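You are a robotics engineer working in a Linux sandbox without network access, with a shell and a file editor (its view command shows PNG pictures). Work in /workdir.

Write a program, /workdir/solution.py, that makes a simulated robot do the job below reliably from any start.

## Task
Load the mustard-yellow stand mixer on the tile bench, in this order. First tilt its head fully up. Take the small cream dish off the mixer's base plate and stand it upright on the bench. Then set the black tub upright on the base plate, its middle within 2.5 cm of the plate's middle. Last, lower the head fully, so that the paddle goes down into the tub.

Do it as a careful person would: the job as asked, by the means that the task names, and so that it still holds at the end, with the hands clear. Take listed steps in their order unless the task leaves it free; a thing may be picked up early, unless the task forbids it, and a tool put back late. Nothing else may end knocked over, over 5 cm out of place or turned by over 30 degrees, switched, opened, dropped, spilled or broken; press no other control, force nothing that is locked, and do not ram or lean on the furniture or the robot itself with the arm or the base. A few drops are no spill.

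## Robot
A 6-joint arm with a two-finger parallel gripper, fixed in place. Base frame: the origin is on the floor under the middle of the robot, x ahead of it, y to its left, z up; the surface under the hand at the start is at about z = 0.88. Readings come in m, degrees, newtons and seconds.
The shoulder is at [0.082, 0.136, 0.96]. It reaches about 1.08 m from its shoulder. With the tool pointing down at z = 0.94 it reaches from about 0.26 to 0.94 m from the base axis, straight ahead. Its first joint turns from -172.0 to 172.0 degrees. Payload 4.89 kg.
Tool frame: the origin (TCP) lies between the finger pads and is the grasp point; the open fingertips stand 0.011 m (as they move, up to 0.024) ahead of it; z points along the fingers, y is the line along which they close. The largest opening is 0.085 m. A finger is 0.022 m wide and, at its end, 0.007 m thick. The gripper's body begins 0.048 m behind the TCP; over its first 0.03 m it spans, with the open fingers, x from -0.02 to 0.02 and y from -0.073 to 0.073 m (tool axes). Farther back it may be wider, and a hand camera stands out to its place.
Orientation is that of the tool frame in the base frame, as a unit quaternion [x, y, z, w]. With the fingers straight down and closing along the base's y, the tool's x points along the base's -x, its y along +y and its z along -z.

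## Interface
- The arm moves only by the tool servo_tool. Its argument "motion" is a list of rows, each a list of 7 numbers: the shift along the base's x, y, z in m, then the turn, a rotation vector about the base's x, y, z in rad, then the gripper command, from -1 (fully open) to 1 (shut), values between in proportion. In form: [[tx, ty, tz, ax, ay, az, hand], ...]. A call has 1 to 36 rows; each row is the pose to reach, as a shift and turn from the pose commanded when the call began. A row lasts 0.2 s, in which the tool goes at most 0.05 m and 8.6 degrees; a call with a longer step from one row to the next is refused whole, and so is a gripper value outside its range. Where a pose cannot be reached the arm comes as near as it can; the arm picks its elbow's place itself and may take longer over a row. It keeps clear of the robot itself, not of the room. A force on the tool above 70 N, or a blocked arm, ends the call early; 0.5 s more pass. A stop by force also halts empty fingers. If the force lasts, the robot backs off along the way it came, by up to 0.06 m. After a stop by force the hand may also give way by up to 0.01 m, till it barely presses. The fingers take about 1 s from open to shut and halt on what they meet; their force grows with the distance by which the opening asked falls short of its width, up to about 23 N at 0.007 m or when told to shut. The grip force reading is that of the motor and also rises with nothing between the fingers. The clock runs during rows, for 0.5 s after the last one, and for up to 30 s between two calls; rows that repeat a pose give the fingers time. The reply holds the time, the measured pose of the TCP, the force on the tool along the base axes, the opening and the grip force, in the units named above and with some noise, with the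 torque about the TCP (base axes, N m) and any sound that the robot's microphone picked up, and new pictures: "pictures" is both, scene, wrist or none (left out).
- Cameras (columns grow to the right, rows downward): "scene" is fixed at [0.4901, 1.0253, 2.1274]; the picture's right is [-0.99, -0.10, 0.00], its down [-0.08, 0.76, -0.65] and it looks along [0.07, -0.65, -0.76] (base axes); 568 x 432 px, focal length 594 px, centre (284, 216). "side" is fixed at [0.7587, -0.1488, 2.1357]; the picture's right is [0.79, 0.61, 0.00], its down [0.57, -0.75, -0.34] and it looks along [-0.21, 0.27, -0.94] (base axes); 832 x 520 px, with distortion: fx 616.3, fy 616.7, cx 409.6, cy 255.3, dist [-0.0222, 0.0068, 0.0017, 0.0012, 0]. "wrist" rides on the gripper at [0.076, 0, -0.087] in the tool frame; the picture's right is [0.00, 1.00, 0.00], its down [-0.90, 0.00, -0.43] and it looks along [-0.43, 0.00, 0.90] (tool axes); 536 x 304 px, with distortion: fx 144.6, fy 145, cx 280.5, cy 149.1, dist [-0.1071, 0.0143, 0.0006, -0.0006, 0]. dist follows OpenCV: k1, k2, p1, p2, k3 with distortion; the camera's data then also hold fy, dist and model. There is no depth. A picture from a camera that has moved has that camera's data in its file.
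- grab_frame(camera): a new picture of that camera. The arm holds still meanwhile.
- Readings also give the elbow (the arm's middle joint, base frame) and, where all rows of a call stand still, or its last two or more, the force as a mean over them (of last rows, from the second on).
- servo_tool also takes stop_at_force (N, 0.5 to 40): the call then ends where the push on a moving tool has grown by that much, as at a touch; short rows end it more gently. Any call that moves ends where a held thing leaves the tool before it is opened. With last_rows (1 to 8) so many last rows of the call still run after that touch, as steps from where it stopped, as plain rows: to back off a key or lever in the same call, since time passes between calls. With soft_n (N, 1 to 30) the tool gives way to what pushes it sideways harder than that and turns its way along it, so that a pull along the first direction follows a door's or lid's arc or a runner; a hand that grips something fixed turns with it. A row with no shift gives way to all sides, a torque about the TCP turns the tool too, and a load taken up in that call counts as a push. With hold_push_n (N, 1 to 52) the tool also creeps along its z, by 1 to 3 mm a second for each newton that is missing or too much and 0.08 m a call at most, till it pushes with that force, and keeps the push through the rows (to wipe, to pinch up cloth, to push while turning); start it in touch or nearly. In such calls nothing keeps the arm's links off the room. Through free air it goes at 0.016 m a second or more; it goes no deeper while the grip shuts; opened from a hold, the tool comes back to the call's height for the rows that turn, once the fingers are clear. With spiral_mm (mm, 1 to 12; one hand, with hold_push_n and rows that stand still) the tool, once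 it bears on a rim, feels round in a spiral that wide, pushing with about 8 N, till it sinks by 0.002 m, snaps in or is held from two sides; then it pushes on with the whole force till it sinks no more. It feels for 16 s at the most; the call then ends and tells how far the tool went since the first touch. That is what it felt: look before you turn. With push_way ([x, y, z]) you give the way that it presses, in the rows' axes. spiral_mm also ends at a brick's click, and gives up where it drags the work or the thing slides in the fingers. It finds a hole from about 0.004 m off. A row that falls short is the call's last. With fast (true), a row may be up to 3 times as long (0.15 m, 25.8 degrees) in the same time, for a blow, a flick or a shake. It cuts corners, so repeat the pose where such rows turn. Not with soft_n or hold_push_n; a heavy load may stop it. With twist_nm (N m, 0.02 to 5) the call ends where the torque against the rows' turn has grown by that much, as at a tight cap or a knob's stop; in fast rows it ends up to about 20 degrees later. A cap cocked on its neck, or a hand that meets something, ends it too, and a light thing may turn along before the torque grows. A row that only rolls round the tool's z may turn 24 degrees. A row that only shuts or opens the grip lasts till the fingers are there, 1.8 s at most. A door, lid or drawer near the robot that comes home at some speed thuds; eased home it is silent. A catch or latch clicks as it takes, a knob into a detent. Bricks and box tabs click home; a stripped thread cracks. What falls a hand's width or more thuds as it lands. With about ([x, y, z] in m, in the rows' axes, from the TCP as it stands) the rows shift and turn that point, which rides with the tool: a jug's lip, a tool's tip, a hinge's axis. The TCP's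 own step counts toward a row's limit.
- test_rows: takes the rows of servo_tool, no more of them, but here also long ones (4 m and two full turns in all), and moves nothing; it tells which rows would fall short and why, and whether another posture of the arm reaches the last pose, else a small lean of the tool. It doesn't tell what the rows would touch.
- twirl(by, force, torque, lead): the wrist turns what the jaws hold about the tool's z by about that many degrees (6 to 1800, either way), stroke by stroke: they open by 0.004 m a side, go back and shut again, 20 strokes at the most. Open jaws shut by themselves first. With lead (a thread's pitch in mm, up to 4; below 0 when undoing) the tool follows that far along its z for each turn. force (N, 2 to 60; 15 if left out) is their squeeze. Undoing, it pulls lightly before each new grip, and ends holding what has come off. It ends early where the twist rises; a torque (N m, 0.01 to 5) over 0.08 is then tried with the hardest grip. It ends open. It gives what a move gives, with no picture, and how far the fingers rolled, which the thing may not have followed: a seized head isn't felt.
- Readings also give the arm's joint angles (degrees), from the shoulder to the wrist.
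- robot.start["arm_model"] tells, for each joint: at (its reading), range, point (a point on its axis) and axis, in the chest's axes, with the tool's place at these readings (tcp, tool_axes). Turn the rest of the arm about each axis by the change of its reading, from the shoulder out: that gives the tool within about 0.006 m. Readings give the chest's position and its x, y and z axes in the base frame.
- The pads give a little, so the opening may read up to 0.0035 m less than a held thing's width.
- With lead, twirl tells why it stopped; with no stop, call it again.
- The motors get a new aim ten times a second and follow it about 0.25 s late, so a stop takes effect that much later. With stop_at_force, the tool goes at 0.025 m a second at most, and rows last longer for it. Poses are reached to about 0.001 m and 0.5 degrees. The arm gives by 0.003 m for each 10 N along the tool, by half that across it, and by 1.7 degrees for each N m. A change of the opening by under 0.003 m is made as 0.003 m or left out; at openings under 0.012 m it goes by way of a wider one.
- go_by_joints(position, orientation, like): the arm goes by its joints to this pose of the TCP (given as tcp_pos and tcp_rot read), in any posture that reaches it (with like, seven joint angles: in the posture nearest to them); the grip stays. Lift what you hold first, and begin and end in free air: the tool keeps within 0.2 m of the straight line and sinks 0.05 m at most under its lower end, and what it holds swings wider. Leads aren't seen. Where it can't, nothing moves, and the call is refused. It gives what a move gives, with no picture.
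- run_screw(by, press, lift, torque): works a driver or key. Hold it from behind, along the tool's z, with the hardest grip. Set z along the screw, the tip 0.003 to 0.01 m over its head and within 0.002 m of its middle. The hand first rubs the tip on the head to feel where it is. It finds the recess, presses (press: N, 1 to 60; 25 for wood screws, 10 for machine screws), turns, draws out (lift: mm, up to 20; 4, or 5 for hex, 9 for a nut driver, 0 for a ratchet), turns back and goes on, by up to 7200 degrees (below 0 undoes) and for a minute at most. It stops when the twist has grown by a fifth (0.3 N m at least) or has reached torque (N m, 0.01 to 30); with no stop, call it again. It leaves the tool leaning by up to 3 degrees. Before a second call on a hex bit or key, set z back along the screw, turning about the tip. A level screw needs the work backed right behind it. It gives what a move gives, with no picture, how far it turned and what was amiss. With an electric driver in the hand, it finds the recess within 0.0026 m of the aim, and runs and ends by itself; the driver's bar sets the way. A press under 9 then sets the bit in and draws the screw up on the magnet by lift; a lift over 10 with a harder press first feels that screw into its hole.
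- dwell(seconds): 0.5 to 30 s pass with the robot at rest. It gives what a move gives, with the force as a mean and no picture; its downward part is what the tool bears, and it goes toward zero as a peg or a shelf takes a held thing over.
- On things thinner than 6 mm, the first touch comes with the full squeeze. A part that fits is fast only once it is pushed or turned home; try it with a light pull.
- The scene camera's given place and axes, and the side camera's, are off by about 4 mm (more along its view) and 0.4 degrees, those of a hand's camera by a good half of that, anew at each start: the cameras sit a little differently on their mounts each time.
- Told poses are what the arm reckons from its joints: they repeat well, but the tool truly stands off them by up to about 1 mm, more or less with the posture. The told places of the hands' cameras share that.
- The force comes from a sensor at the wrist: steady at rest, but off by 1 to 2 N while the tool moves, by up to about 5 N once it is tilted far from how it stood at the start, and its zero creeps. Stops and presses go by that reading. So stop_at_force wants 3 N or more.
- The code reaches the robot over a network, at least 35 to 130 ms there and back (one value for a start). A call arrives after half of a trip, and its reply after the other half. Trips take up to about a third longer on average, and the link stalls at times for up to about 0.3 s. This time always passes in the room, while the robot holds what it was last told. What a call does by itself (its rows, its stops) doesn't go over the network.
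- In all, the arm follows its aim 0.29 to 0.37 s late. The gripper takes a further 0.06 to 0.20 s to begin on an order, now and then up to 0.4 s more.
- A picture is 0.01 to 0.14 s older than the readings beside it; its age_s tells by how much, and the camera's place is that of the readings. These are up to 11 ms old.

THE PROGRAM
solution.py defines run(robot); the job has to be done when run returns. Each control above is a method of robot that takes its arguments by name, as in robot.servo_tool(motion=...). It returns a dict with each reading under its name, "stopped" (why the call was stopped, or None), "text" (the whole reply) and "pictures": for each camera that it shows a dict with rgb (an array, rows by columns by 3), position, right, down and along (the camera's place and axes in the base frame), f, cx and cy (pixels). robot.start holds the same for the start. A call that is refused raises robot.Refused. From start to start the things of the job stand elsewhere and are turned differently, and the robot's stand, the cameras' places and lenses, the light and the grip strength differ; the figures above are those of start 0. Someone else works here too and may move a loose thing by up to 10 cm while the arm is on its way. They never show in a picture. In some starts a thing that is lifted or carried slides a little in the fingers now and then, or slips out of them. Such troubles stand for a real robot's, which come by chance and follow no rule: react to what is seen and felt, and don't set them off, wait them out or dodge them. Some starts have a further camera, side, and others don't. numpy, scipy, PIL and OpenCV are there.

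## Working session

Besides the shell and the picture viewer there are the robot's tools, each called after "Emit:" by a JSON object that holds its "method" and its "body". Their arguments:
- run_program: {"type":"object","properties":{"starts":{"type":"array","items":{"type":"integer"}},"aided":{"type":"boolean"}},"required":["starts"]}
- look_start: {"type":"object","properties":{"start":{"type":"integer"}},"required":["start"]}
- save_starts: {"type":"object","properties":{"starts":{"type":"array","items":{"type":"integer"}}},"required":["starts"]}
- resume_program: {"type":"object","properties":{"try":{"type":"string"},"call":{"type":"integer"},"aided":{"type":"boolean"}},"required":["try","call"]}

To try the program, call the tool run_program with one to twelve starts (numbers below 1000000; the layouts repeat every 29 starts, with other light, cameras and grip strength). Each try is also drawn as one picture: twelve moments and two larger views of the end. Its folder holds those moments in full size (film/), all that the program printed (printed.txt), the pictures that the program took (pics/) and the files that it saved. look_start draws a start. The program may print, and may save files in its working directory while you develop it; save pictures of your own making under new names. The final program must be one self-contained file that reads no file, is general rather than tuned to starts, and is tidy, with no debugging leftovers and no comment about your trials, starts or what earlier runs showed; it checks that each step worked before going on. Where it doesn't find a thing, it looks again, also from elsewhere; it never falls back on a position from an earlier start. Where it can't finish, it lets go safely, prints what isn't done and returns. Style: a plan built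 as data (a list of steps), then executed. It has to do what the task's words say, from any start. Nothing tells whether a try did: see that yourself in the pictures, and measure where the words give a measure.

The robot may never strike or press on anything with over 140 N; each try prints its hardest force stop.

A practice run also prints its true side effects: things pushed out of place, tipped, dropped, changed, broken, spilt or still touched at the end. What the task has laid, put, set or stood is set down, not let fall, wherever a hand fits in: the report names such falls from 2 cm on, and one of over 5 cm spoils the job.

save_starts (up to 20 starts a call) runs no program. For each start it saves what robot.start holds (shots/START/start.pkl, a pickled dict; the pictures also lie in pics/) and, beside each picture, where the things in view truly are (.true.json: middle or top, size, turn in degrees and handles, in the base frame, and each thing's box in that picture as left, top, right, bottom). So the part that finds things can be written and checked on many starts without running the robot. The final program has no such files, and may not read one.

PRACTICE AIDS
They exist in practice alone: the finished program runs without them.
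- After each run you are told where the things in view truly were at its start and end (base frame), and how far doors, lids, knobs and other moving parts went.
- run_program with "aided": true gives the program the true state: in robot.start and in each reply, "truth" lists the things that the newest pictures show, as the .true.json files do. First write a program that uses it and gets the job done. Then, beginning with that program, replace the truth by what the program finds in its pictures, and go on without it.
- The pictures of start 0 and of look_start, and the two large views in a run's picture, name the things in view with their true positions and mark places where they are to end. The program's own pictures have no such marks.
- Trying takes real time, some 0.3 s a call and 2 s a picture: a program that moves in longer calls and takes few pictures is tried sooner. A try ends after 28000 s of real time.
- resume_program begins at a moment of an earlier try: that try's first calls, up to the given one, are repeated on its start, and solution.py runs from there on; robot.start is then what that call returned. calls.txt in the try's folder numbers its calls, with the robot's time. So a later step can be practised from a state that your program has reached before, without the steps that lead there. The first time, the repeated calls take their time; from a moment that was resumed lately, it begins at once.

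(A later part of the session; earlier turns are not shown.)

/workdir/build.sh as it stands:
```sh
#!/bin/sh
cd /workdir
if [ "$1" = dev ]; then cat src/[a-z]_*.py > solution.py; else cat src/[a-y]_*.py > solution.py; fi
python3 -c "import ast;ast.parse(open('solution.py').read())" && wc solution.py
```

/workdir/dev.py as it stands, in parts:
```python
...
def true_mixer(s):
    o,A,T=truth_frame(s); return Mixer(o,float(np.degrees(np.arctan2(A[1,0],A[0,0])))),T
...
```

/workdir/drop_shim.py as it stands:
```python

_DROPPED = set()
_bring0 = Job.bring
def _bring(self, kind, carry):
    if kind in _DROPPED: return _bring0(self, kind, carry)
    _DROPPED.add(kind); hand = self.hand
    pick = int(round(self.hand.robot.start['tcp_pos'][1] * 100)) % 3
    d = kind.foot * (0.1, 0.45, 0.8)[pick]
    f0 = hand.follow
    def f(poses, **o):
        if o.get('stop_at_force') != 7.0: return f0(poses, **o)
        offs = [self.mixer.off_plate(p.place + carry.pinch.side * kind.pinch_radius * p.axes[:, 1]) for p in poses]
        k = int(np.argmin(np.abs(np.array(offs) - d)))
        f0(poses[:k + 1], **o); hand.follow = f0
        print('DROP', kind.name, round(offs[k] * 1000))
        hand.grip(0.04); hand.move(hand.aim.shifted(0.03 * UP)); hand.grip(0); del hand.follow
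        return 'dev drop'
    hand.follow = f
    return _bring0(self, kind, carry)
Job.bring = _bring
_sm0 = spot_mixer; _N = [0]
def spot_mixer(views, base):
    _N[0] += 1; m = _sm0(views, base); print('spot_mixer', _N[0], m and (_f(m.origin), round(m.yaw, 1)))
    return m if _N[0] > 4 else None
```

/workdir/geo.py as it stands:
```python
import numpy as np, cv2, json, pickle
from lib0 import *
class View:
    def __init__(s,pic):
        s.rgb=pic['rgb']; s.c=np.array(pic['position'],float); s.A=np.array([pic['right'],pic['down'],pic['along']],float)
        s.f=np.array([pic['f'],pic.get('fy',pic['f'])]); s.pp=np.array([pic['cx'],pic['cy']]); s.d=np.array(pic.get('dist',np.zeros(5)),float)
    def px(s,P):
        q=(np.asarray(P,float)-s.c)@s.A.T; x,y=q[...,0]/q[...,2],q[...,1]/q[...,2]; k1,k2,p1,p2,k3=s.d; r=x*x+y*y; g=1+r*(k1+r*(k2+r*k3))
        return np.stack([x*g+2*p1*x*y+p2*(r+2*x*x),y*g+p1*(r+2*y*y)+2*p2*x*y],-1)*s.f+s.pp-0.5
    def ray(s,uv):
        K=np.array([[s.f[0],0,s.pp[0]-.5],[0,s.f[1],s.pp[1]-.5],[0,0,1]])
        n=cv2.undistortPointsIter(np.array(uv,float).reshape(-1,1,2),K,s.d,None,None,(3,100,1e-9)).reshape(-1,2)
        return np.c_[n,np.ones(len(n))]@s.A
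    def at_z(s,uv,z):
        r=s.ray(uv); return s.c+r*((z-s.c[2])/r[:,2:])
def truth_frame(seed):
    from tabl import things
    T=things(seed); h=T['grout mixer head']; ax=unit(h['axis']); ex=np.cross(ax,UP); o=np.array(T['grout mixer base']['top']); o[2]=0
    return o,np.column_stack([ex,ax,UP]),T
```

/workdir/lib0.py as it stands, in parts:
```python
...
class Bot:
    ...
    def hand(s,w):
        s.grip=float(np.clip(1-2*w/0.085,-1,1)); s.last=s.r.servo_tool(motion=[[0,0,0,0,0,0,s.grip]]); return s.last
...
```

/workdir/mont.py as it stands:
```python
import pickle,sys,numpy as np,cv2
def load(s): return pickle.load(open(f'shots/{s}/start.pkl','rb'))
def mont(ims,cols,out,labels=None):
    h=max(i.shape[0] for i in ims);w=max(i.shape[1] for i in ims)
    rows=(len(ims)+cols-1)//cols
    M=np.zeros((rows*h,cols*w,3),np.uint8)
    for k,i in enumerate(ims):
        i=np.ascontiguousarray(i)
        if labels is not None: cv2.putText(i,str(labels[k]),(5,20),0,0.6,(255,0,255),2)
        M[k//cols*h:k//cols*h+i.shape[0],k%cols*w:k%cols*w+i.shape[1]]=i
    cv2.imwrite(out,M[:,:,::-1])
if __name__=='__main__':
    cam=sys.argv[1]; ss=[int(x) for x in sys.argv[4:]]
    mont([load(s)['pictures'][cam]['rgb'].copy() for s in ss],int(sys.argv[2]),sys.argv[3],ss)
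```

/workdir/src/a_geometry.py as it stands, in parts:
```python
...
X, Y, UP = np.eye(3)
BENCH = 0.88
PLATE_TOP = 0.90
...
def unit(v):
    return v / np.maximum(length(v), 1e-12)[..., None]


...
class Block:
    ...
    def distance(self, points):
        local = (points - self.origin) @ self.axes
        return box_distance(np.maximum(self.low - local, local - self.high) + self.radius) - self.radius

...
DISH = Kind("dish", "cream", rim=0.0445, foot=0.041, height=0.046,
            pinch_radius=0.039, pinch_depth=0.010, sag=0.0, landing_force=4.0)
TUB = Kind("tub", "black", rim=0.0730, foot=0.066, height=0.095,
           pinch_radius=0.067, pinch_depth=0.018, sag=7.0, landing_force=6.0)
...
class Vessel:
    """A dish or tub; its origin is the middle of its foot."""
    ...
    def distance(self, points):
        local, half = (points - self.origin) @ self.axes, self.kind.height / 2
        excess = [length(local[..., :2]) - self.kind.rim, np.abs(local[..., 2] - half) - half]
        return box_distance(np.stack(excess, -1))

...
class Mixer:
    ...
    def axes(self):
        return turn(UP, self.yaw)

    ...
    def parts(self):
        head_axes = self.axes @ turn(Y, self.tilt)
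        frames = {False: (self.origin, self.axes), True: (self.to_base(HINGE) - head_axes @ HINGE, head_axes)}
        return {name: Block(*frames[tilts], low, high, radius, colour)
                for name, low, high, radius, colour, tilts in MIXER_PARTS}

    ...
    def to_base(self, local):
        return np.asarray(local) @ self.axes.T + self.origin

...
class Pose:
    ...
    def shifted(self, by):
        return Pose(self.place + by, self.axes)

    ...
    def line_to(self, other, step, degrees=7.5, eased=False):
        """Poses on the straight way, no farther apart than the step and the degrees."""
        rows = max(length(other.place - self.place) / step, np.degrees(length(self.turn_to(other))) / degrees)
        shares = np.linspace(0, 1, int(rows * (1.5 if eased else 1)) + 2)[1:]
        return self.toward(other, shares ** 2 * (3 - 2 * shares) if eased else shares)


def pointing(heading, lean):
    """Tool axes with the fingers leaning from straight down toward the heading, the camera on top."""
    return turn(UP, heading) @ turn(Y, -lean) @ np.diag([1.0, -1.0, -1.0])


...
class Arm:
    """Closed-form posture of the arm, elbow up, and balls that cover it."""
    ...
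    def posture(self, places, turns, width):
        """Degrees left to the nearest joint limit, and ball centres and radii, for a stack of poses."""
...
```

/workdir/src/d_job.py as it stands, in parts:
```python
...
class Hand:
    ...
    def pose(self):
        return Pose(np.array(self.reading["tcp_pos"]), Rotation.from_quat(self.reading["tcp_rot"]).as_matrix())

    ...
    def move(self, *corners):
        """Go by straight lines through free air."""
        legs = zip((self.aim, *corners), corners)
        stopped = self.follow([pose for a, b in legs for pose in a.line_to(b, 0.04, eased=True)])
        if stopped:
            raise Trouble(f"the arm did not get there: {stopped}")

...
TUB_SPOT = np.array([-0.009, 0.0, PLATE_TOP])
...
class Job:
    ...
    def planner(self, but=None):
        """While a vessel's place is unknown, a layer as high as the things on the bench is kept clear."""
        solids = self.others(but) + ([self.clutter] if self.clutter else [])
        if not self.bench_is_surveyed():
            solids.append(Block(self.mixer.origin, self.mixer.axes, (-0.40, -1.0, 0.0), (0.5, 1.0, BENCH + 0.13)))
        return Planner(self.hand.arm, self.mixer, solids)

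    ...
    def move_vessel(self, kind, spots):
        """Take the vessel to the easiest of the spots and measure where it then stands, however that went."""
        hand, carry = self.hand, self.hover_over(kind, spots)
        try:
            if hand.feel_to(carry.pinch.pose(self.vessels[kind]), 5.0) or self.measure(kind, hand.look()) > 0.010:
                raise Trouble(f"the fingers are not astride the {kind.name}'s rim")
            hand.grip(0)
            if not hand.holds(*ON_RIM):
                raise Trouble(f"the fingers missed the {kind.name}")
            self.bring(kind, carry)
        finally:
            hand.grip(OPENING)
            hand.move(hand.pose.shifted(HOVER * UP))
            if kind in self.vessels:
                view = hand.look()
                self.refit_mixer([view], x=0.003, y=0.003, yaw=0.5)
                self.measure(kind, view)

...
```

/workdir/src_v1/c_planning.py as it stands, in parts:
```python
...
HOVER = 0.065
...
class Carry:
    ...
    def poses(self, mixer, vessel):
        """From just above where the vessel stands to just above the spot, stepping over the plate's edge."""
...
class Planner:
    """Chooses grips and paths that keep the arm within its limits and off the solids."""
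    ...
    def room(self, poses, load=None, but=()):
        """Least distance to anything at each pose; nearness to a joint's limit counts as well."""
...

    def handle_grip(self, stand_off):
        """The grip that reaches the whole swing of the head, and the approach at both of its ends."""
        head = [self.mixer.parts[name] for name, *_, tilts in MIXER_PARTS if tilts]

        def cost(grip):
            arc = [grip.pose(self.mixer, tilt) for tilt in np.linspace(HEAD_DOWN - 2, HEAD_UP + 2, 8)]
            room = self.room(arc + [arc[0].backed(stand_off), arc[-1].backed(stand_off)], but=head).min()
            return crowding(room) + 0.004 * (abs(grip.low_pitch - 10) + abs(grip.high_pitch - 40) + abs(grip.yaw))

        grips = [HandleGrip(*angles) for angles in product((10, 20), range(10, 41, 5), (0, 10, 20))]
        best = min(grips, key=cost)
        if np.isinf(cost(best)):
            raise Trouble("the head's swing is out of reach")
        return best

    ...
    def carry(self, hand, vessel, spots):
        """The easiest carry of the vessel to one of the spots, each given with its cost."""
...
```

Emit:
{"method": "run_program", "body": {"starts": [6,11,19], "aided": true}}

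```text
start 6: the program ran to its end; ended at 227 s after 126 calls; force stops 0; side effects: none; picture: runs/010_start6/film.png
truly, at the start (base frame, m): grout mixer head middle [0.758, 0.28, 1.175], turned to -0.0 degrees (shut 0.0, open 65.0); ramekin middle [0.7, 0.28, 0.923], turned 180.0 degrees; tile bench top top [0.65, -0.18, 0.88], turned -90.0 degrees; grout tub middle [0.52, 0.381, 0.928], turned 159.0 degrees; grout mixer base top [0.7, 0.28, 0.9], turned -90.0 degrees; water measuring cup middle [0.42, 0.027, 0.935], turned 180.0 degrees; wall tile middle [0.82, -0.046, 1.364], turned -91.0 degrees; grout sponge middle [0.64, 0.0, 0.903]; wall tile middle [0.821, -0.046, 1.372], turned -90.0 degrees; mixing paddle middle [0.7, 0.28, 1.011], turned to -0.0 degrees (shut 0.0, open 360.0); wall tile middle [0.819, -0.047, 1.38], turned -89.0 degrees; wall tile middle [0.821, -0.048, 1.388], turned -89.0 degrees; wall tile middle [0.82, -0.048, 1.396], turned -89.0 degrees; marked green tile middle [0.4, -0.16, 0.884], turned -90.0 degrees; grout mixer switch middle [0.86, 0.232, 1.024], turned to -0.0 degrees (shut 0.0, open 48.0); wall tile middle [0.82, -0.219, 1.364], turned -91.0 degrees
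truly, at the end (base frame, m): grout mixer head middle [0.758, 0.28, 1.175], turned to -0.0 degrees (shut 0.0, open 65.0); ramekin middle [0.767, 0.083, 0.903], turned -175.0 degrees; tile bench top top [0.65, -0.18, 0.88], turned -90.0 degrees; grout tub middle [0.691, 0.277, 0.948], turned 121.0 degrees; grout mixer base top [0.7, 0.28, 0.9], turned -90.0 degrees; mixing paddle middle [0.7, 0.28, 1.011], turned to 21.5 degrees (shut 0.0, open 360.0); water measuring cup middle [0.42, 0.027, 0.935], turned 180.0 degrees; grout mixer switch middle [0.86, 0.232, 1.024], turned to -0.0 degrees (shut 0.0, open 48.0); grout sponge middle [0.64, 0.0, 0.903]
truly, parts that move: grout mixer head turns from 0 (shut) to 65 (open) degrees: -0 at the start, -0 to 65 on the way, -0 at the end; mixing paddle turns from 0 (shut) to 360 (open) degrees: -0 at the start, -0 to 21.6 on the way, 21.5 at the end; grout mixer switch turns from 0 (shut) to 48 (open) degrees: -0 at the start, -0 to -0 on the way, -0 at the end; scoring carriage slides from 0 (shut) to 300 (open) mm: 0 at the start, 0 to 0 on the way, 0 at the end; kitchen scale tare button slides from 0 (shut) to 2 (open) mm: -0 at the start, -0 to -0 on the way, -0 at the end
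spot_mixer 1 ([702.9, 273.0, 0.0], np.float64(0.0))
spot_mixer 2 ([703.1, 273.0, 0.0], np.float64(0.0))
spot_mixer 3 ([703.0, 272.9, 0.0], np.float64(0.1))
spot_mixer 4 ([703.1, 273.0, 0.0], np.float64(0.1))
spot_mixer 5 ([702.8, 273.1, 0.0], np.float64(0.1))
DROP dish 2
Trying to stand the dish on the bench: the dish slipped out of the fingers
DROP tub 4
Trying to set the tub on the plate: the tub did not get there: dev drop
The mixer is loaded.

start 11: the program ran to its end; ended at 227 s after 128 calls; force stops 0; side effects: none; picture: runs/010_start11/film.png
truly, at the start (base frame, m): grout mixer head middle [0.758, 0.38, 1.175], turned to -0.0 degrees (shut 0.0, open 65.0); ramekin middle [0.7, 0.38, 0.923], turned 180.0 degrees; tile bench top top [0.65, -0.08, 0.88], turned -90.0 degrees; grout tub middle [0.387, 0.512, 0.928], turned -91.0 degrees; grout mixer base top [0.7, 0.38, 0.9], turned -90.0 degrees; wall tile middle [0.82, 0.054, 1.364], turned -91.0 degrees; wall tile middle [0.821, 0.054, 1.372], turned -90.0 degrees; wall tile middle [0.819, 0.053, 1.38], turned -89.0 degrees; water measuring cup middle [0.42, 0.288, 0.935], turned 180.0 degrees; grout sponge middle [0.64, 0.1, 0.903]; wall tile middle [0.821, 0.052, 1.388], turned -89.0 degrees; wall tile middle [0.82, 0.052, 1.396], turned -89.0 degrees; mixing paddle middle [0.7, 0.38, 1.011], turned to -0.0 degrees (shut 0.0, open 360.0); marked green tile middle [0.4, -0.06, 0.884], turned -90.0 degrees; wall tile middle [0.82, -0.119, 1.364], turned -91.0 degrees; wall tile middle [0.823, -0.117, 1.372], turned -89.0 degrees
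truly, at the end (base frame, m): grout mixer head middle [0.758, 0.38, 1.175], turned to -0.0 degrees (shut 0.0, open 65.0); ramekin middle [0.529, 0.219, 0.903], turned 168.0 degrees; tile bench top top [0.65, -0.08, 0.88], turned -90.0 degrees; grout tub middle [0.687, 0.379, 0.948], turned -125.0 degrees; grout mixer base top [0.7, 0.38, 0.9], turned -90.0 degrees; mixing paddle middle [0.7, 0.38, 1.011], turned to 88.5 degrees (shut 0.0, open 360.0); water measuring cup middle [0.42, 0.288, 0.935], turned 180.0 degrees; grout mixer switch middle [0.86, 0.332, 1.024], turned to -0.0 degrees (shut 0.0, open 48.0); grout sponge middle [0.64, 0.1, 0.903]
truly, parts that move: grout mixer head turns from 0 (shut) to 65 (open) degrees: -0 at the start, -0 to 65 on the way, -0 at the end; mixing paddle turns from 0 (shut) to 360 (open) degrees: -0 at the start, -0 to 88.5 on the way, 88.5 at the end; scoring carriage slides from 0 (shut) to 300 (open) mm: 0 at the start, 0 to 0 on the way, 0 at the end; grout mixer switch turns from 0 (shut) to 48 (open) degrees: -0 at the start, -0 to -0 on the way, -0 at the end; kitchen scale tare button slides from 0 (shut) to 2 (open) mm: -0 at the start, -0 to -0 on the way, -0 at the end; vice jaw slides from 0 (shut) to 80 (open) mm: -0 at the start, -0 to -0 on the way, -0 at the end; vice screw bar turns from 0 (shut) to 200 (open) degrees: -0 at the start, -0 to -0 on the way, -0 at the end
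spot_mixer 1 ([700.3, 378.5, 0.0], np.float64(-0.0))
spot_mixer 2 ([699.5, 378.2, 0.0], np.float64(-0.1))
spot_mixer 3 ([699.8, 377.6, 0.0], np.float64(-0.0))
spot_mixer 4 ([699.5, 378.3, 0.0], np.float64(-0.2))
spot_mixer 5 ([699.4, 378.4, 0.0], np.float64(-0.3))
DROP dish 15
Trying to stand the dish on the bench: the dish slipped out of the fingers
DROP tub 31
Trying to set the tub on the plate: the tub slipped out of the fingers
The mixer is loaded.

start 19: the program ran to its end; ended at 217 s after 125 calls; force stops 0; side effects: none; picture: runs/010_start19/film.png
truly, at the start (base frame, m): grout mixer head middle [0.758, 0.28, 1.175], turned to -0.0 degrees (shut 0.0, open 65.0); ramekin middle [0.7, 0.28, 0.923], turned 180.0 degrees; tile bench top top [0.65, -0.18, 0.88], turned -90.0 degrees; grout tub middle [0.458, 0.212, 0.928], turned 10.0 degrees; grout mixer base top [0.7, 0.28, 0.9], turned -90.0 degrees; water measuring cup middle [0.42, 0.022, 0.935], turned 180.0 degrees; wall tile middle [0.82, -0.046, 1.364], turned -91.0 degrees; grout sponge middle [0.64, 0.0, 0.903]; wall tile middle [0.821, -0.046, 1.372], turned -90.0 degrees; wall tile middle [0.819, -0.047, 1.38], turned -89.0 degrees; wall tile middle [0.821, -0.048, 1.388], turned -89.0 degrees; wall tile middle [0.82, -0.048, 1.396], turned -89.0 degrees; mixing paddle middle [0.7, 0.28, 1.011], turned to -0.0 degrees (shut 0.0, open 360.0); marked green tile middle [0.4, -0.16, 0.884], turned -90.0 degrees; wall tile middle [0.82, -0.219, 1.364], turned -91.0 degrees; wall tile middle [0.822, -0.219, 1.38], turned -89.0 degrees
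truly, at the end (base frame, m): grout mixer head middle [0.758, 0.28, 1.175], turned to -0.0 degrees (shut 0.0, open 65.0); ramekin middle [0.765, 0.08, 0.903], turned -168.0 degrees; tile bench top top [0.65, -0.18, 0.88], turned -90.0 degrees; grout tub middle [0.694, 0.276, 0.948], turned 0.0 degrees; grout mixer base top [0.7, 0.28, 0.9], turned -90.0 degrees; mixing paddle middle [0.7, 0.28, 1.011], turned to -0.0 degrees (shut 0.0, open 360.0); water measuring cup middle [0.42, 0.022, 0.935], turned 180.0 degrees; grout mixer switch middle [0.86, 0.232, 1.024], turned to -0.0 degrees (shut 0.0, open 48.0); grout sponge middle [0.64, 0.0, 0.903]
truly, parts that move: grout mixer head turns from 0 (shut) to 65 (open) degrees: -0 at the start, -0 to 65 on the way, -0 at the end; mixing paddle turns from 0 (shut) to 360 (open) degrees: -0 at the start, -0 to -0 on the way, -0 at the end; scoring carriage slides from 0 (shut) to 300 (open) mm: 0 at the start, 0 to 0 on the way, 0 at the end; grout mixer switch turns from 0 (shut) to 48 (open) degrees: -0 at the start, -0 to -0 on the way, -0 at the end; kitchen scale tare button slides from 0 (shut) to 2 (open) mm: -0 at the start, -0 to -0 on the way, -0 at the end
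spot_mixer 1 ([699.9, 275.2, 0.0], np.float64(0.2))
spot_mixer 2 ([699.9, 274.8, 0.0], np.float64(0.1))
spot_mixer 3 ([700.2, 275.5, 0.0], np.float64(-0.0))
spot_mixer 4 ([699.9, 274.7, 0.0], np.float64(0.2))
spot_mixer 5 ([699.5, 274.7, 0.0], np.float64(0.4))
DROP dish 30
Trying to stand the dish on the bench: the dish slipped out of the fingers
DROP tub 55
Trying to set the tub on the plate: the tub slipped out of the fingers
The mixer is loaded.
```

```bash
cd /workdir && python3 - <<'EOF'
import pickle
for r in ('010_start6','010_start11'):
    S=pickle.load(open(f'runs/{r}/shots.pkl','rb'))
    print(r,[(i,s['t'],t['now']) for i,s in enumerate(S) for t in s['truth'] or [] if t['name']=='mixing paddle'][-14:])
EOF
awk '/DROP dish/,0' runs/010_start11/log.txt | grep -v "mixer True\|spot.* 0 None" | cut -c1-150 | head -62
```

```text
010_start6 [(24, 87.5, -0.0), (25, 92.1, -0.0), (26, 108.2, -0.0), (27, 110.6, -0.0), (28, 115.2, -0.0), (29, 131.3, -0.0), (30, 136.6, -0.0), (31, 141.1, -0.0), (32, 158.6, 0.7), (33, 161.4, 21.6), (34, 165.9, 21.6), (35, 182.5, 21.6), (36, 189.4, 21.6), (37, 226.7, 21.5)]
010_start11 [(25, 108.8, -0.0), (26, 111.7, -0.0), (27, 116.3, -0.0), (28, 130.8, -0.0), (29, 135.5, -0.0), (30, 136.6, -0.0), (31, 140.9, -0.0), (32, 161.2, 33.4), (33, 163.4, 88.5), (34, 164.6, 88.5), (35, 169.0, 88.5), (36, 184.8, 88.5), (37, 191.5, 88.5), (38, 226.9, 88.5)]
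DROP dish 15
   t103.5 n1  p [-147.0, -122.8, 955.5] err 0.5 F [0.2, -2.0, -0.4] w 0.0404 0.1 q [-2, 9, 0, 115, 123, 56, 87] 
   t104.6 n2  p [-147.4, -122.6, 985.7] err 0.6 F [-0.9, -2.8, -1.1] w 0.0404 0.0 q [-2, 6, 0, 113, 118, 56, 88] 
   t106.1 n1  p [-147.3, -122.5, 985.7] err 0.5 F [-0.9, -3.0, -1.0] w 0.0 27.1 q [-2, 7, 0, 113, 118, 56, 87] 
   t107.5 n1  p [-147.3, -122.5, 985.7] err 0.5 F [-0.7, -2.8, -1.2] w 0.04 0.0 q [-2, 7, 0, 113, 118, 56, 87] 
   t108.8 n3  p [-147.3, -122.6, 1051.0] err 0.3 F [-1.9, -2.6, -1.2] w 0.04 0.0 q [-2, 3, 0, 106, 108, 56, 87] 
   look #25 wrist
  spot dish 0.13 0.48 ([-112.3, -117.9, 895.7], 21) ('ERR', [-0.2, 1.0, 2.2], 20)
Trying to stand the dish on the bench: the dish slipped out of the fingers
  carry 120 22 -1 -> 120 [-170.7, -160.8, 880.0] 0.02 0 0.3s
  route [[-90.8, -107.8, 1008.2]] 0.0s
   t111.7 n8  p [-90.7, -107.2, 1007.5] err 0.9 F [-1.5, -2.6, 0.1] w 0.04 0.1 q [1, 11, 0, 105, 121, 59, 58] 
   look #26 wrist
  spot dish 0.13 0.45 ([-110.3, -117.2, 895.1], 20) ('ERR', [1.5, 2.6, 1.7], 20)
  spot tub 0.13 0.36 ([-265.8, 81.7, 880.0], 0) ('ERR', [45.8, -54.9, -0.5], 0)
   t116.3 n17 5.0 p [-88.8, -105.4, 942.4] err 0.5 F [-0.3, -1.9, -0.1] w 0.04 0.2 q [2, 16, 0, 109, 132, 61, 59] 
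   look #27 wrist
  spot dish 0.13 0.39 ([-110.3, -117.2, 895.8], 21) ('ERR', [1.4, 2.3, 2.2], 20)
   t118.4 n1  p [-89.1, -105.0, 942.4] err 0.3 F [-0.9, -2.8, 1.4] w 0.0084 39.0 q [2, 16, 0, 109, 131, 61, 59] 
   t121.7 n13  p [-76.1, -97.3, 955.5] err 0.7 F [-1.9, -1.1, -2.1] w 0.0084 38.8 q [6, 24, 0, 90, 104, 70, 64] 
   t125.6 n10 7.0 p [-136.7, -141.0, 935.6] err 0.5 F [-0.4, -0.6, -2.0] w 0.008 39.3 q [2, 16, 0, 103, 108, 71, 60] 
   t128.1 n13 4.0 p [-136.5, -141.1, 918.3] err 14.3 F [-1.3, -1.6, -1.3] w 0.0084 38.5 q [2, 17, 0, 104, 111, 71, 60] stopped in row 9: the force on 
   t129.6 n1  p [-137.1, -140.9, 918.5] err 0.7 F [-1.1, -1.3, -0.4] w 0.0404 0.0 q [2, 17, 0, 105, 111, 71, 60] 
   t130.8 n3  p [-137.7, -141.0, 983.6] err 0.6 F [-0.7, -1.6, -0.5] w 0.0404 0.0 q [2, 13, 0, 99, 101, 71, 60] 
   look #28 wrist
  spot dish 0.13 0.55 ([-170.3, -149.4, 880.0], 0) ('ERR', [1.3, 0.5, 0.0], 0)
  carry 75 34 -1 -> 45 [-9.0, 0.0, 900.0] 0.02 0 0.2s
  route [[-200.0, 0.0, 1080.0], [-243.5, 121.8, 1022.0]] 0.1s
   t135.5 n17  p [-243.9, 122.0, 1022.4] err 0.6 F [-0.3, -2.0, -0.4] w 0.0404 0.1 q [30, 9, 0, 112, 146, 66, 140] 
   look #29 wrist
  spot tub 0.13 0.77 ([-311.7, 142.2, 880.0], 0) ('ERR', [1.9, -0.9, -0.5], 0)
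  route [[-247.0, 124.9, 1022.0]] 0.0s
   t136.6 n1  p [-247.7, 124.7, 1022.0] err 0.8 F [0.1, -2.2, -0.5] w 0.0404 0.0 q [30, 9, 0, 112, 146, 66, 140] 
   look #30 wrist
  spot tub 0.13 0.82 ([-312.0, 142.2, 880.0], 0) ('ERR', [1.6, -0.9, -0.5], 0)
   t140.9 n17 5.0 p [-247.8, 124.5, 956.9] err 0.7 F [-0.3, -1.3, -0.1] w 0.0404 0.0 q [30, 14, 0, 117, 157, 66, 140] 
   look #31 wrist
  spot tub 0.13 0.8 ([-311.9, 143.0, 880.0], 0) ('ERR', [1.6, -0.1, -0.5], 0)
   t142.9 n1  p [-248.1, 124.7, 957.7] err 1.1 F [-1.8, -2.1, 3.0] w 0.01 38.1 q [30, 14, 0, 116, 155, 66, 140] 
   t144.8 n5  p [-248.0, 125.9, 976.9] err 0.9 F [0.1, -3.0, -4.7] w 0.0072 39.5 q [28, 13, 0, 114, 148, 62, 141] 
   t154.4 n25 7.0 p [-75.7, 21.2, 997.2] err 0.6 F [-0.3, -1.7, -4.6] w 0.0072 38.9 q [14, 18, 0, 104, 144, 63, 144] 
DROP tub 31
   t155.9 n1  p [-75.5, 21.3, 997.0] err 0.3 F [0.0, -2.3, -0.5] w 0.0396 0.1 q [14, 18, 0, 103, 144, 63, 144] 
   t157.0 n2  p [-75.7, 21.1, 1027.0] err 0.6 F [0.3, -1.5, -1.3] w 0.0396 0.1 q [14, 16, 0, 101, 140, 63, 144] 
   t158.5 n1  p [-76.0, 21.4, 1028.0] err 1.2 F [-0.8, -2.3, 2.0] w 0.0 31.3 q [14, 16, 0, 101, 140, 63, 144] 
   t159.9 n1  p [-76.1, 21.6, 1027.0] err 0.8 F [-0.3, -2.4, -0.2] w 0.04 0.0 q [14, 16, 0, 101, 140, 63, 144] 
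   t161.2 n3  p [-76.9, 22.7, 1082.4] err 9.7 F [-3.9, -3.3, -23.4] w 0.04 0.1 q [14, 13, 0, 96, 132, 63, 144] 
   look #32 wrist
  spot tub 0.13 0.3 ([-108.4, 45.1, 899.9], 17) ('ERR', [6.1, -4.5, 4.4], 14)
Trying to set the tub on the plate: the tub slipped out of the fingers
  carry 60 34 -1 -> 45 [-9.0, -0.0, 900.0] 0.02 0 0.2s
  route [[-75.0, 11.6, 1055.3]] 0.0s
   t163.4 n5  p [-75.6, 11.9, 1055.8] err 0.9 F [0.4, -1.6, 0.8] w 0.04 0.0 q [16, 13, 0, 110, 163, 71, 138] 
   look #33 wrist
  spot tub 0.13 0.72 ([-112.1, 46.4, 897.1], 15) ('ERR', [4.2, -3.1, 2.1], 14)
  route [[-75.2, 12.9, 1051.2]] 0.0s
   t164.6 n1  p [-76.4, 13.1, 1051.4] err 1.2 F [0.2, -2.2, 0.4] w 0.04 0.0 q [16, 13, 0, 110, 161, 70, 139] 
   look #34 wrist
  spot tub 0.13 0.68 ([-112.9, 46.2, 896.3], 14) ('ERR', [3.9, -3.3, 1.4], 14)
   t169.0 n17 5.0 p [-75.5, 12.7, 984.7] err 0.5 F [-0.4, -2.1, 0.3] w 0.04 0.2 q [16, 19, 0, 113, 171, 70, 139] 
   look #35 wrist
  spot tub 0.13 0.75 ([-113.1, 48.5, 897.1], 15) ('ERR', [3.2, -1.0, 2.1], 14)
```

```bash
cd /workdir && cat > t11.py <<'EOF'
from dev import *
import sys
for r in sorted(os.listdir('runs')):
    if not any(r.startswith(a) for a in sys.argv[1:]): continue
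    S=pickle.load(open(f'runs/{r}/shots.pkl','rb')); st=pickle.load(open(f'runs/{r}/start.pkl','rb')); arm=Arm(st); o=[]
    h=next(t for s in S for t in s['truth'] or [] if t['name']=='grout mixer head')
    ax=unit(np.array(h['axis'],float)); ex=np.cross(ax,UP); org=np.array(h['pivot'])-0.19*ex; org[2]=0
    m=Mixer(org,float(np.degrees(np.arctan2(ex[1],ex[0]))),65)
    for i,s in enumerate(S):
        if s['cam']!='wrist' or s['p'][2]>1.1: continue
        _,C,R=arm.posture(s['p'],s['R'],0.04)
        d={n:(p.distance(C)-R).min() for n,p in m.parts.items() if n!='plate'}; n=min(d,key=d.get)
        if d[n]<0.035: o.append(f'#{i} {n} {d[n]*1000:.0f}')
    print(r,o)
EOF
python3 t11.py 008 009 010; awk '/DROP tub/,0' runs/010_start6/log.txt | grep -v "mixer True\|spot.* 0 None" | cut -c1-150 | head -20
```

```text
008_start16 []
008_start18 []
008_start26 []
008_start43 ['#17 switch 27', '#18 switch 29', '#19 switch 33']
008_start5 []
008_start60 []
009_start117 ['#11 paddle 32']
009_start119 ['#11 paddle 34']
009_start123 []
009_start125 []
009_start126 ['#11 paddle 34']
009_start129 []
009_start131 []
009_start140 []
010_start11 ['#32 paddle -26', '#33 paddle 20', '#34 paddle 19']
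010_start19 ['#32 paddle 9']
010_start6 ['#32 paddle -26', '#33 paddle 20']
DROP tub 4
   t151.1 n1  p [-57.1, 7.5, 997.0] err 0.6 F [-1.7, 0.4, -0.9] w 0.04 0.4 q [4, 13, 0, 110, 146, 64, 147] 
   t152.2 n2  p [-56.7, 7.7, 1027.1] err 0.2 F [-1.3, 0.3, -1.4] w 0.04 0.2 q [4, 11, 0, 108, 142, 64, 147] 
   t154.0 n1  p [-56.6, 7.6, 1026.4] err 0.6 F [-1.6, -0.5, -1.7] w 0.0032 25.8 q [4, 11, 0, 108, 142, 64, 147] 
   t155.7 n33 6.0 p [-56.1, 7.1, 1021.0] err 76.0 F [-0.7, -0.4, -1.2] w 0.0032 25.7 q [4, 12, 0, 108, 144, 64, 147] stopped in row 5: the force on th
   t157.2 n1  p [-56.9, 8.0, 1021.2] err 1.2 F [-0.9, 0.4, -0.4] w 0.04 0.4 q [5, 12, 0, 108, 143, 64, 147] 
   t158.6 n3  p [-57.7, 8.9, 1085.8] err 1.3 F [-1.8, -0.7, -4.0] w 0.04 0.0 q [5, 8, 0, 102, 132, 64, 147] 
   look #32 wrist
  spot tub 0.13 0.44 ([-117.4, 64.5, 896.9], 14) ('ERR', [-3.0, -1.9, 0.9], 16)
Trying to set the tub on the plate: the tub did not get there: dev drop
  carry 75 45 -1 -> 45 [-9.0, -0.0, 900.0] 0.02 0 0.1s
  route [[-73.8, 47.2, 1052.6]] 0.0s
   t161.4 n8  p [-74.2, 47.6, 1052.6] err 0.5 F [-0.1, -0.3, -0.9] w 0.04 0.0 q [3, 11, 0, 113, 155, 49, 114] 
   look #33 wrist
  spot tub 0.13 0.8 ([-115.4, 63.5, 896.6], 14) ('ERR', [-0.8, -2.9, 0.7], 16)
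   t165.9 n17 5.0 p [-72.2, 46.7, 987.9] err 1.2 F [-1.2, 0.2, -1.2] w 0.04 0.0 q [3, 17, 0, 117, 165, 49, 114] 
   look #34 wrist
  spot tub 0.13 0.84 ([-115.9, 63.8, 895.7], 13) ('ERR', [-0.6, -2.6, -0.1], 16)
   t167.7 n1  p [-73.9, 46.9, 989.2] err 3.3 F [-5.3, 0.5, 4.0] w 0.0104 29.0 q [3, 17, 0, 117, 163, 49, 114] 
   t171.1 n13  p [-51.8, 47.1, 997.1] err 0.9 F [0.9, -0.3, -5.3] w 0.0085 29.6 q [2, 20, 0, 103, 132, 46, 114] 
```

```bash
cd /workdir && python3 - <<'EOF'
s=open('src/c_planning.py').read()
a='''    def handle_grip(self, stand_off):'''
b='''    def way_out(self, pose):
        """Where to draw the fingers out of a vessel: straight up, or less high and backward where that is crowded."""
        behind = -pose.axes[:, 2] * (1, 1, 0)
        ends = [pose.shifted(rise * (UP + share * behind)) for share, rise in product((0, 0.8, 1.6), (HOVER, 0.05))]
        return ends[np.minimum(self.room(ends), 0.025).argmax()]

    def handle_grip(self, stand_off):'''
assert a in s; open('src/c_planning.py','w').write(s.replace(a,b))
s=open('src/d_job.py').read()
a="hand.move(hand.pose.shifted(HOVER * UP))"; assert a in s
open('src/d_job.py','w').write(s.replace(a,"hand.move(self.planner(kind).way_out(hand.pose))"))
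EOF
cat > t12.py <<'EOF'
from dev import *
for s in range(29):
    d=load(s); arm=Arm(d); m,T=true_mixer(s); m=replace(m,tilt=65)
    c=np.array([t for t in (T.values() if isinstance(T,dict) else T) if t['name']=='grout tub'][0]['centre'])
    tub=Vessel(TUB,c*(1,1,0)+BENCH*UP,np.eye(3)); dish=Vessel(DISH,m.to_base((0,0,PLATE_TOP)),np.eye(3))
    h=Pose(m.to_base((-.2,-.2,1.16)),m.axes@pointing(90,25)); o=[]
    for v,spot,oth in ((tub,TUB_SPOT,[]),(dish,(-.17,-.16,BENCH),[]),(dish,(.06,-.2,BENCH),[])):
        P=Planner(arm,m,oth)
        try: C=P.carry(h,v,[(0,m.to_base(spot))])
        except Trouble: o.append(None); continue
        ps=C.poses(m,v); up=P.room([p.shifted(HOVER*UP) for p in ps]).min()
        out=min(P.room(p.line_to(P.way_out(p),0.02)).min() for p in ps)
        o.append((round(P.room(ps).min()*1000),round(up*1000),round(out*1000)))
    print(s,o)
EOF
python3 t12.py
```

```text
0 [(48, -11, 18), (63, 29, 29), (62, 10, 25)]
1 [(51, -10, 25), (63, 29, 29), (62, 10, 25)]
2 [(34, -10, 6), (63, 29, 29), (62, 10, 25)]
3 [(31, -4, 9), (63, 29, 29), (62, 10, 25)]
4 [(44, -11, 6), (62, 29, 29), (61, 10, 25)]
5 [(29, -7, 6), (62, 29, 29), (61, 10, 25)]
6 [(31, -11, 7), (63, 29, 29), (62, 10, 25)]
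7 [(51, 22, 25), (63, 29, 29), (61, 10, 25)]
8 [(36, -11, 8), (63, 29, 29), (62, 10, 25)]
9 [(51, -3, 25), (63, 29, 29), (62, 10, 25)]
10 [(51, -11, 11), (63, 29, 29), (61, 10, 25)]
11 [(41, -11, 5), (63, 29, 29), (61, 10, 25)]
12 [(51, 30, 30), (62, 29, 29), (61, 10, 25)]
13 [(44, -11, 6), (63, 29, 29), (61, 10, 25)]
14 [(36, -11, 9), (63, 29, 29), (62, 10, 25)]
15 [(32, -10, 6), (63, 29, 29), (61, 10, 25)]
16 [(37, -11, 6), (63, 29, 29), (62, 10, 25)]
17 [(38, -11, 7), (62, 29, 29), (62, 10, 25)]
18 [(26, -11, 5), (63, 29, 29), (62, 10, 25)]
19 [(51, 26, 26), (63, 29, 29), (62, 10, 25)]
20 [(24, 1, 14), (63, 29, 29), (62, 10, 25)]
21 [(51, 3, 25), (62, 29, 29), (62, 10, 25)]
22 [(55, -9, 8), (62, 29, 29), (61, 10, 25)]
23 [(51, 2, 25), (62, 29, 29), (62, 10, 25)]
24 [(26, -6, 6), (63, 29, 29), (62, 10, 25)]
25 [(51, -11, 13), (62, 29, 29), (62, 10, 25)]
26 [(51, -11, 22), (63, 29, 29), (61, 10, 25)]
27 [(51, -11, 19), (63, 29, 29), (62, 10, 25)]
28 [(46, -11, 6), (63, 29, 29), (62, 10, 25)]
```

```bash
cd /workdir && sed -i 's/product((0, 0.8, 1.6), (HOVER, 0.05))/product((0, 0.8, 1.6, 2.4), (HOVER, 0.05))/' src/c_planning.py && python3 t12.py | cut -d')' -f1 | tr '\n' ' '; sed -i 's/hand.move(hand.aim.shifted(0.03 \* UP))/hand.move(hand.aim.shifted(0.012 * UP))/; s/return m if _N\[0\] > 4 else None/return m/' drop_shim.py; ./build.sh dev && cat drop_shim.py >> solution.py
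```

```text
0 [(48, -11, 23 1 [(51, -10, 25 2 [(34, -10, 8 3 [(31, -4, 11 4 [(44, -11, 11 5 [(29, -7, 7 6 [(31, -11, 9 7 [(51, 22, 25 8 [(36, -11, 22 9 [(51, -3, 25 10 [(51, -11, 24 11 [(41, -11, 8 12 [(51, 30, 30 13 [(44, -11, 17 14 [(36, -11, 24 15 [(32, -10, 6 16 [(37, -11, 17 17 [(38, -11, 17 18 [(26, -11, 11 19 [(51, 26, 26 20 [(24, 1, 25 21 [(51, 3, 25 22 [(55, -9, 15 23 [(51, 2, 25 24 [(26, -6, 6 25 [(51, -11, 25 26 [(51, -11, 23 27 [(51, -11, 23 28 [(46, -11, 13  1143  6790 57148 solution.py
```

Emit:
{"method": "run_program", "body": {"starts": [6,11,17], "aided": true}}

```text
start 6: the program ran to its end; ended at 205 s after 110 calls; force stops 0; side effects: none; picture: runs/011_start6/film.png
truly, at the start (base frame, m): grout mixer head middle [0.758, 0.28, 1.175], turned to -0.0 degrees (shut 0.0, open 65.0); ramekin middle [0.7, 0.28, 0.923], turned 180.0 degrees; tile bench top top [0.65, -0.18, 0.88], turned -90.0 degrees; grout tub middle [0.52, 0.381, 0.928], turned 159.0 degrees; grout mixer base top [0.7, 0.28, 0.9], turned -90.0 degrees; water measuring cup middle [0.42, 0.027, 0.935], turned 180.0 degrees; wall tile middle [0.82, -0.046, 1.364], turned -91.0 degrees; grout sponge middle [0.64, 0.0, 0.903]; wall tile middle [0.821, -0.046, 1.372], turned -90.0 degrees; mixing paddle middle [0.7, 0.28, 1.011], turned to -0.0 degrees (shut 0.0, open 360.0); wall tile middle [0.819, -0.047, 1.38], turned -89.0 degrees; wall tile middle [0.821, -0.048, 1.388], turned -89.0 degrees; wall tile middle [0.82, -0.048, 1.396], turned -89.0 degrees; marked green tile middle [0.4, -0.16, 0.884], turned -90.0 degrees; grout mixer switch middle [0.86, 0.232, 1.024], turned to -0.0 degrees (shut 0.0, open 48.0); wall tile middle [0.82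, -0.219, 1.364], turned -91.0 degrees
truly, at the end (base frame, m): grout mixer head middle [0.758, 0.28, 1.175], turned to -0.0 degrees (shut 0.0, open 65.0); ramekin middle [0.767, 0.082, 0.903], turned -175.0 degrees; tile bench top top [0.65, -0.18, 0.88], turned -90.0 degrees; grout tub middle [0.693, 0.277, 0.948], turned 127.0 degrees; grout mixer base top [0.7, 0.28, 0.9], turned -90.0 degrees; mixing paddle middle [0.7, 0.28, 1.011], turned to -0.0 degrees (shut 0.0, open 360.0); water measuring cup middle [0.42, 0.027, 0.935], turned 180.0 degrees; grout mixer switch middle [0.86, 0.232, 1.024], turned to -0.0 degrees (shut 0.0, open 48.0); grout sponge middle [0.64, 0.0, 0.903]
truly, parts that move: grout mixer head turns from 0 (shut) to 65 (open) degrees: -0 at the start, -0 to 65 on the way, -0 at the end; mixing paddle turns from 0 (shut) to 360 (open) degrees: -0 at the start, -0 to -0 on the way, -0 at the end; grout mixer switch turns from 0 (shut) to 48 (open) degrees: -0 at the start, -0 to -0 on the way, -0 at the end; scoring carriage slides from 0 (shut) to 300 (open) mm: 0 at the start, 0 to 0 on the way, 0 at the end; kitchen scale tare button slides from 0 (shut) to 2 (open) mm: -0 at the start, -0 to -0 on the way, -0 at the end
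spot_mixer 1 ([702.9, 273.0, 0.0], np.float64(0.0))
DROP dish 2
Trying to stand the dish on the bench: the dish slipped out of the fingers
DROP tub 4
Trying to set the tub on the plate: the tub did not get there: dev drop
The mixer is loaded.

start 11: the program ran to its end; ended at 288 s after 166 calls; force stops 0; side effects: none; picture: runs/011_start11/film.png
truly, at the start (base frame, m): grout mixer head middle [0.758, 0.38, 1.175], turned to -0.0 degrees (shut 0.0, open 65.0); ramekin middle [0.7, 0.38, 0.923], turned 180.0 degrees; tile bench top top [0.65, -0.08, 0.88], turned -90.0 degrees; grout tub middle [0.387, 0.512, 0.928], turned -91.0 degrees; grout mixer base top [0.7, 0.38, 0.9], turned -90.0 degrees; wall tile middle [0.82, 0.054, 1.364], turned -91.0 degrees; wall tile middle [0.821, 0.054, 1.372], turned -90.0 degrees; wall tile middle [0.819, 0.053, 1.38], turned -89.0 degrees; water measuring cup middle [0.42, 0.288, 0.935], turned 180.0 degrees; grout sponge middle [0.64, 0.1, 0.903]; wall tile middle [0.821, 0.052, 1.388], turned -89.0 degrees; wall tile middle [0.82, 0.052, 1.396], turned -89.0 degrees; mixing paddle middle [0.7, 0.38, 1.011], turned to -0.0 degrees (shut 0.0, open 360.0); marked green tile middle [0.4, -0.06, 0.884], turned -90.0 degrees; wall tile middle [0.82, -0.119, 1.364], turned -91.0 degrees; wall tile middle [0.823, -0.117, 1.372], turned -89.0 degrees
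truly, at the end (base frame, m): grout mixer head middle [0.758, 0.38, 1.175], turned to -0.0 degrees (shut 0.0, open 65.0); ramekin middle [0.45, 0.157, 0.903], turned 160.0 degrees; tile bench top top [0.65, -0.08, 0.88], turned -90.0 degrees; grout tub middle [0.687, 0.376, 0.948], turned -152.0 degrees; grout mixer base top [0.7, 0.38, 0.9], turned -90.0 degrees; mixing paddle middle [0.7, 0.38, 1.011], turned to -0.0 degrees (shut 0.0, open 360.0); water measuring cup middle [0.42, 0.288, 0.935], turned 180.0 degrees; grout mixer switch middle [0.86, 0.332, 1.024], turned to -0.0 degrees (shut 0.0, open 48.0); grout sponge middle [0.64, 0.1, 0.903]
truly, parts that move: grout mixer head turns from 0 (shut) to 65 (open) degrees: -0 at the start, -0 to 65 on the way, -0 at the end; mixing paddle turns from 0 (shut) to 360 (open) degrees: -0 at the start, -0 to -0 on the way, -0 at the end; grout mixer switch turns from 0 (shut) to 48 (open) degrees: -0 at the start, -0 to -0 on the way, -0 at the end; scoring carriage slides from 0 (shut) to 300 (open) mm: 0 at the start, 0 to 0 on the way, 0 at the end; kitchen scale tare button slides from 0 (shut) to 2 (open) mm: -0 at the start, -0 to -0 on the way, -0 at the end; vice jaw slides from 0 (shut) to 80 (open) mm: -0 at the start, -0 to -0 on the way, -0 at the end; vice screw bar turns from 0 (shut) to 200 (open) degrees: -0 at the start, -0 to -0 on the way, -0 at the end
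spot_mixer 1 ([700.3, 378.5, 0.0], np.float64(-0.0))
DROP dish 15
Trying to stand the dish on the bench: the dish slipped out of the fingers
Trying to stand the dish on the bench: the dish is not where it was
Trying to stand the dish on the bench: the dish is not where it was
DROP tub 31
Trying to set the tub on the plate: the tub is not where it was
The mixer is loaded.

start 17: the program ran to its end; ended at 213 s after 112 calls; force stops 0; side effects: none; picture: runs/011_start17/film.png
truly, at the start (base frame, m): grout mixer head middle [0.734, -0.338, 1.175], turned to -0.0 degrees (shut 0.0, open 65.0); ramekin middle [0.693, -0.297, 0.923], turned 135.0 degrees; tile bench top top [0.332, -0.587, 0.88], turned -135.0 degrees; grout tub middle [0.581, -0.018, 0.928], turned 143.0 degrees; grout mixer base top [0.693, -0.297, 0.9], turned -135.0 degrees; vice jaw middle [0.763, 0.326, 0.95], slid to -0.0 (shut 0.0, open 0.08); vice screw bar middle [0.711, 0.378, 0.926], turned to -0.0 degrees (shut 0.0, open 200.0); water measuring cup middle [0.45, -0.144, 0.935], turned 135.0 degrees
truly, at the end (base frame, m): grout mixer head middle [0.734, -0.338, 1.175], turned to -0.0 degrees (shut 0.0, open 65.0); ramekin middle [0.597, -0.486, 0.903], turned 139.0 degrees; tile bench top top [0.332, -0.587, 0.88], turned -135.0 degrees; grout tub middle [0.682, -0.293, 0.948], turned 89.0 degrees; grout mixer base top [0.693, -0.297, 0.9], turned -135.0 degrees; water measuring cup middle [0.45, -0.144, 0.935], turned 135.0 degrees; mixing paddle middle [0.693, -0.297, 1.011], turned to -0.0 degrees (shut 0.0, open 360.0); grout mixer switch middle [0.772, -0.444, 1.024], turned to -0.0 degrees (shut 0.0, open 48.0); grout sponge middle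 [0.453, -0.453, 0.903]
truly, parts that move: grout mixer head turns from 0 (shut) to 65 (open) degrees: -0 at the start, -0 to 65 on the way, -0 at the end; vice jaw slides from 0 (shut) to 80 (open) mm: -0 at the start, -0 to -0 on the way, -0 at the end; vice screw bar turns from 0 (shut) to 200 (open) degrees: -0 at the start, -0 to -0 on the way, -0 at the end; mixing paddle turns from 0 (shut) to 360 (open) degrees: -0 at the start, -0 to -0 on the way, -0 at the end; grout mixer switch turns from 0 (shut) to 48 (open) degrees: -0 at the start, -0 to -0 on the way, -0 at the end; scoring carriage slides from 0 (shut) to 300 (open) mm: 0 at the start, 0 to 0 on the way, 0 at the end; kitchen scale tare button slides from 0 (shut) to 2 (open) mm: -0 at the start, -0 to -0 on the way, -0 at the end
spot_mixer 1 ([690.5, -293.5, 0.0], np.float64(-45.0))
DROP dish 15
Trying to stand the dish on the bench: the dish slipped out of the fingers
DROP tub 30
Trying to set the tub on the plate: the tub did not get there: dev drop
The mixer is loaded.
```

```bash
cd /workdir && awk '/DROP dish/,0' runs/011_start11/log.txt | grep "spot\|look.*wrist\|Trying\|carry\|DROP" | grep -v " 0 None" | cut -c1-125 | head -64
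```

```text
DROP dish 15
   look #13 wrist
  spot dish 0.13 0.44 ([-113.1, -117.9, 893.4], 18) ('ERR', [0.4, 1.3, -0.7], 20)
Trying to stand the dish on the bench: the dish slipped out of the fingers
  carry 135 34 -1 -> 150 [-170.7, -161.9, 880.0] 0.02 0 0.4s
   look #14 wrist
  spot dish 0.13 0.63 ([-110.3, -117.4, 895.1], 20) ('ERR', [2.2, 1.8, 0.7], 20)
  spot tub 0.13 0.3 ([-263.7, 82.2, 880.0], 0) ('ERR', [48.7, -52.8, -0.5], 0)
   look #15 wrist
Trying to stand the dish on the bench: the dish is not where it was
   look #16 wrist
   look #19 wrist
   look #22 wrist
  spot tub 0.16 0.45 ([-307.2, 131.9, 880.0], 0) ('ERR', [4.8, -4.7, -0.5], 0)
  spot tub 0.16 0.39 ([-314.1, 156.8, 880.0], 0) ('ERR', [-2.1, 20.3, -0.5], 0)
  spot tub 0.16 0.46 ([-307.1, 136.6, 880.0], 0) ('ERR', [4.9, 0.0, -0.5], 0)
  spot dish 0.16 0.16 ([-233.8, -153.2, 880.0], 0) ('ERR', [-115.2, -32.3, -13.0], 20)
  spot dish 0.16 0.52 ([-114.6, -121.5, 893.0], 18) ('ERR', [-1.5, -4.9, -1.0], 20)
  spot dish 0.16 0.46 ([-112.8, -119.1, 895.8], 21) ('ERR', [-1.5, -2.1, 1.3], 20)
  carry 180 34 -1 -> 180 [-210.0, -220.0, 880.0] 0.02 0 0.3s
   look #25 wrist
  spot dish 0.13 0.34 ([-110.0, -115.2, 896.2], 22) ('ERR', [1.3, 1.3, 1.6], 20)
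  spot tub 0.13 0.45 ([-310.9, 133.6, 880.0], 0) ('ERR', [1.1, -3.0, -0.5], 0)
   look #26 wrist
  spot dish 0.13 0.57 ([-108.7, -115.8, 895.8], 21) ('ERR', [2.4, 1.6, 1.3], 20)
  spot tub 0.13 0.54 ([-311.3, 134.8, 880.0], 0) ('ERR', [0.7, -1.8, -0.5], 0)
   look #27 wrist
Trying to stand the dish on the bench: the dish is not where it was
   look #28 wrist
   look #31 wrist
   look #34 wrist
  spot tub 0.16 0.45 ([-306.1, 134.7, 880.0], 0) ('ERR', [5.8, -3.1, -0.5], 0)
  spot tub 0.16 0.42 ([-313.8, 158.5, 880.0], 0) ('ERR', [-1.9, 20.7, -0.5], 0)
  spot tub 0.16 0.45 ([-306.4, 138.0, 880.0], 0) ('ERR', [5.5, 0.2, -0.5], 0)
  spot dish 0.16 0.16 ([-238.0, -154.9, 880.0], 0) ('ERR', [-119.0, -34.8, -13.0], 20)
  spot dish 0.16 0.56 ([-114.9, -120.7, 893.1], 18) ('ERR', [-1.4, -4.8, -1.0], 20)
  spot dish 0.16 0.47 ([-112.9, -117.9, 896.0], 21) ('ERR', [-1.2, -1.7, 1.4], 20)
  carry 105 22 -1 -> 105 [-250.0, -220.0, 880.0] 0.02 0 0.3s
   look #37 wrist
  spot dish 0.13 0.53 ([-108.6, -114.9, 896.3], 22) ('ERR', [2.7, 1.7, 1.7], 20)
  spot tub 0.13 0.44 ([-299.1, 136.9, 880.0], 0) ('ERR', [12.8, -0.9, -0.5], 0)
   look #38 wrist
  spot dish 0.13 0.43 ([-107.7, -114.9, 896.7], 22) ('ERR', [3.4, 1.7, 2.0], 20)
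  spot tub 0.13 0.25 ([-265.2, 83.7, 880.0], 0) ('ERR', [46.6, -54.1, -0.5], 0)
   look #39 wrist
  spot dish 0.13 0.44 ([-108.2, -114.5, 897.0], 22) ('ERR', [2.9, 1.7, 2.2], 20)
   look #40 wrist
  spot dish 0.13 0.75 ([-247.5, -208.9, 880.0], 0) ('ERR', [1.4, 0.0, 0.0], 0)
  carry 75 34 -1 -> 45 [-9.0, -0.0, 900.0] 0.02 0 0.2s
   look #41 wrist
  spot tub 0.13 0.79 ([-310.1, 145.1, 880.0], 0) ('ERR', [2.0, -1.0, -0.5], 0)
   look #42 wrist
  spot tub 0.13 0.78 ([-310.1, 145.1, 880.0], 0) ('ERR', [1.9, -0.9, -0.5], 0)
   look #43 wrist
  spot tub 0.13 0.82 ([-310.4, 146.1, 880.0], 0) ('ERR', [1.7, -0.0, -0.5], 0)
DROP tub 31
   look #44 wrist
  spot tub 0.13 0.27 ([-111.6, 53.2, 897.8], 15) ('ERR', [1.5, -10.7, 2.6], 14)
Trying to set the tub on the plate: the tub is not where it was
   look #45 wrist
   look #48 wrist
   look #51 wrist
  spot tub 0.16 0.76 ([-119.4, 62.6, 895.2], 13) ('ERR', [-1.8, -2.8, 0.5], 14)
  spot tub 0.16 0.43 ([-111.9, 58.7, 896.7], 14) ('ERR', [4.7, -6.7, 1.7], 14)
```

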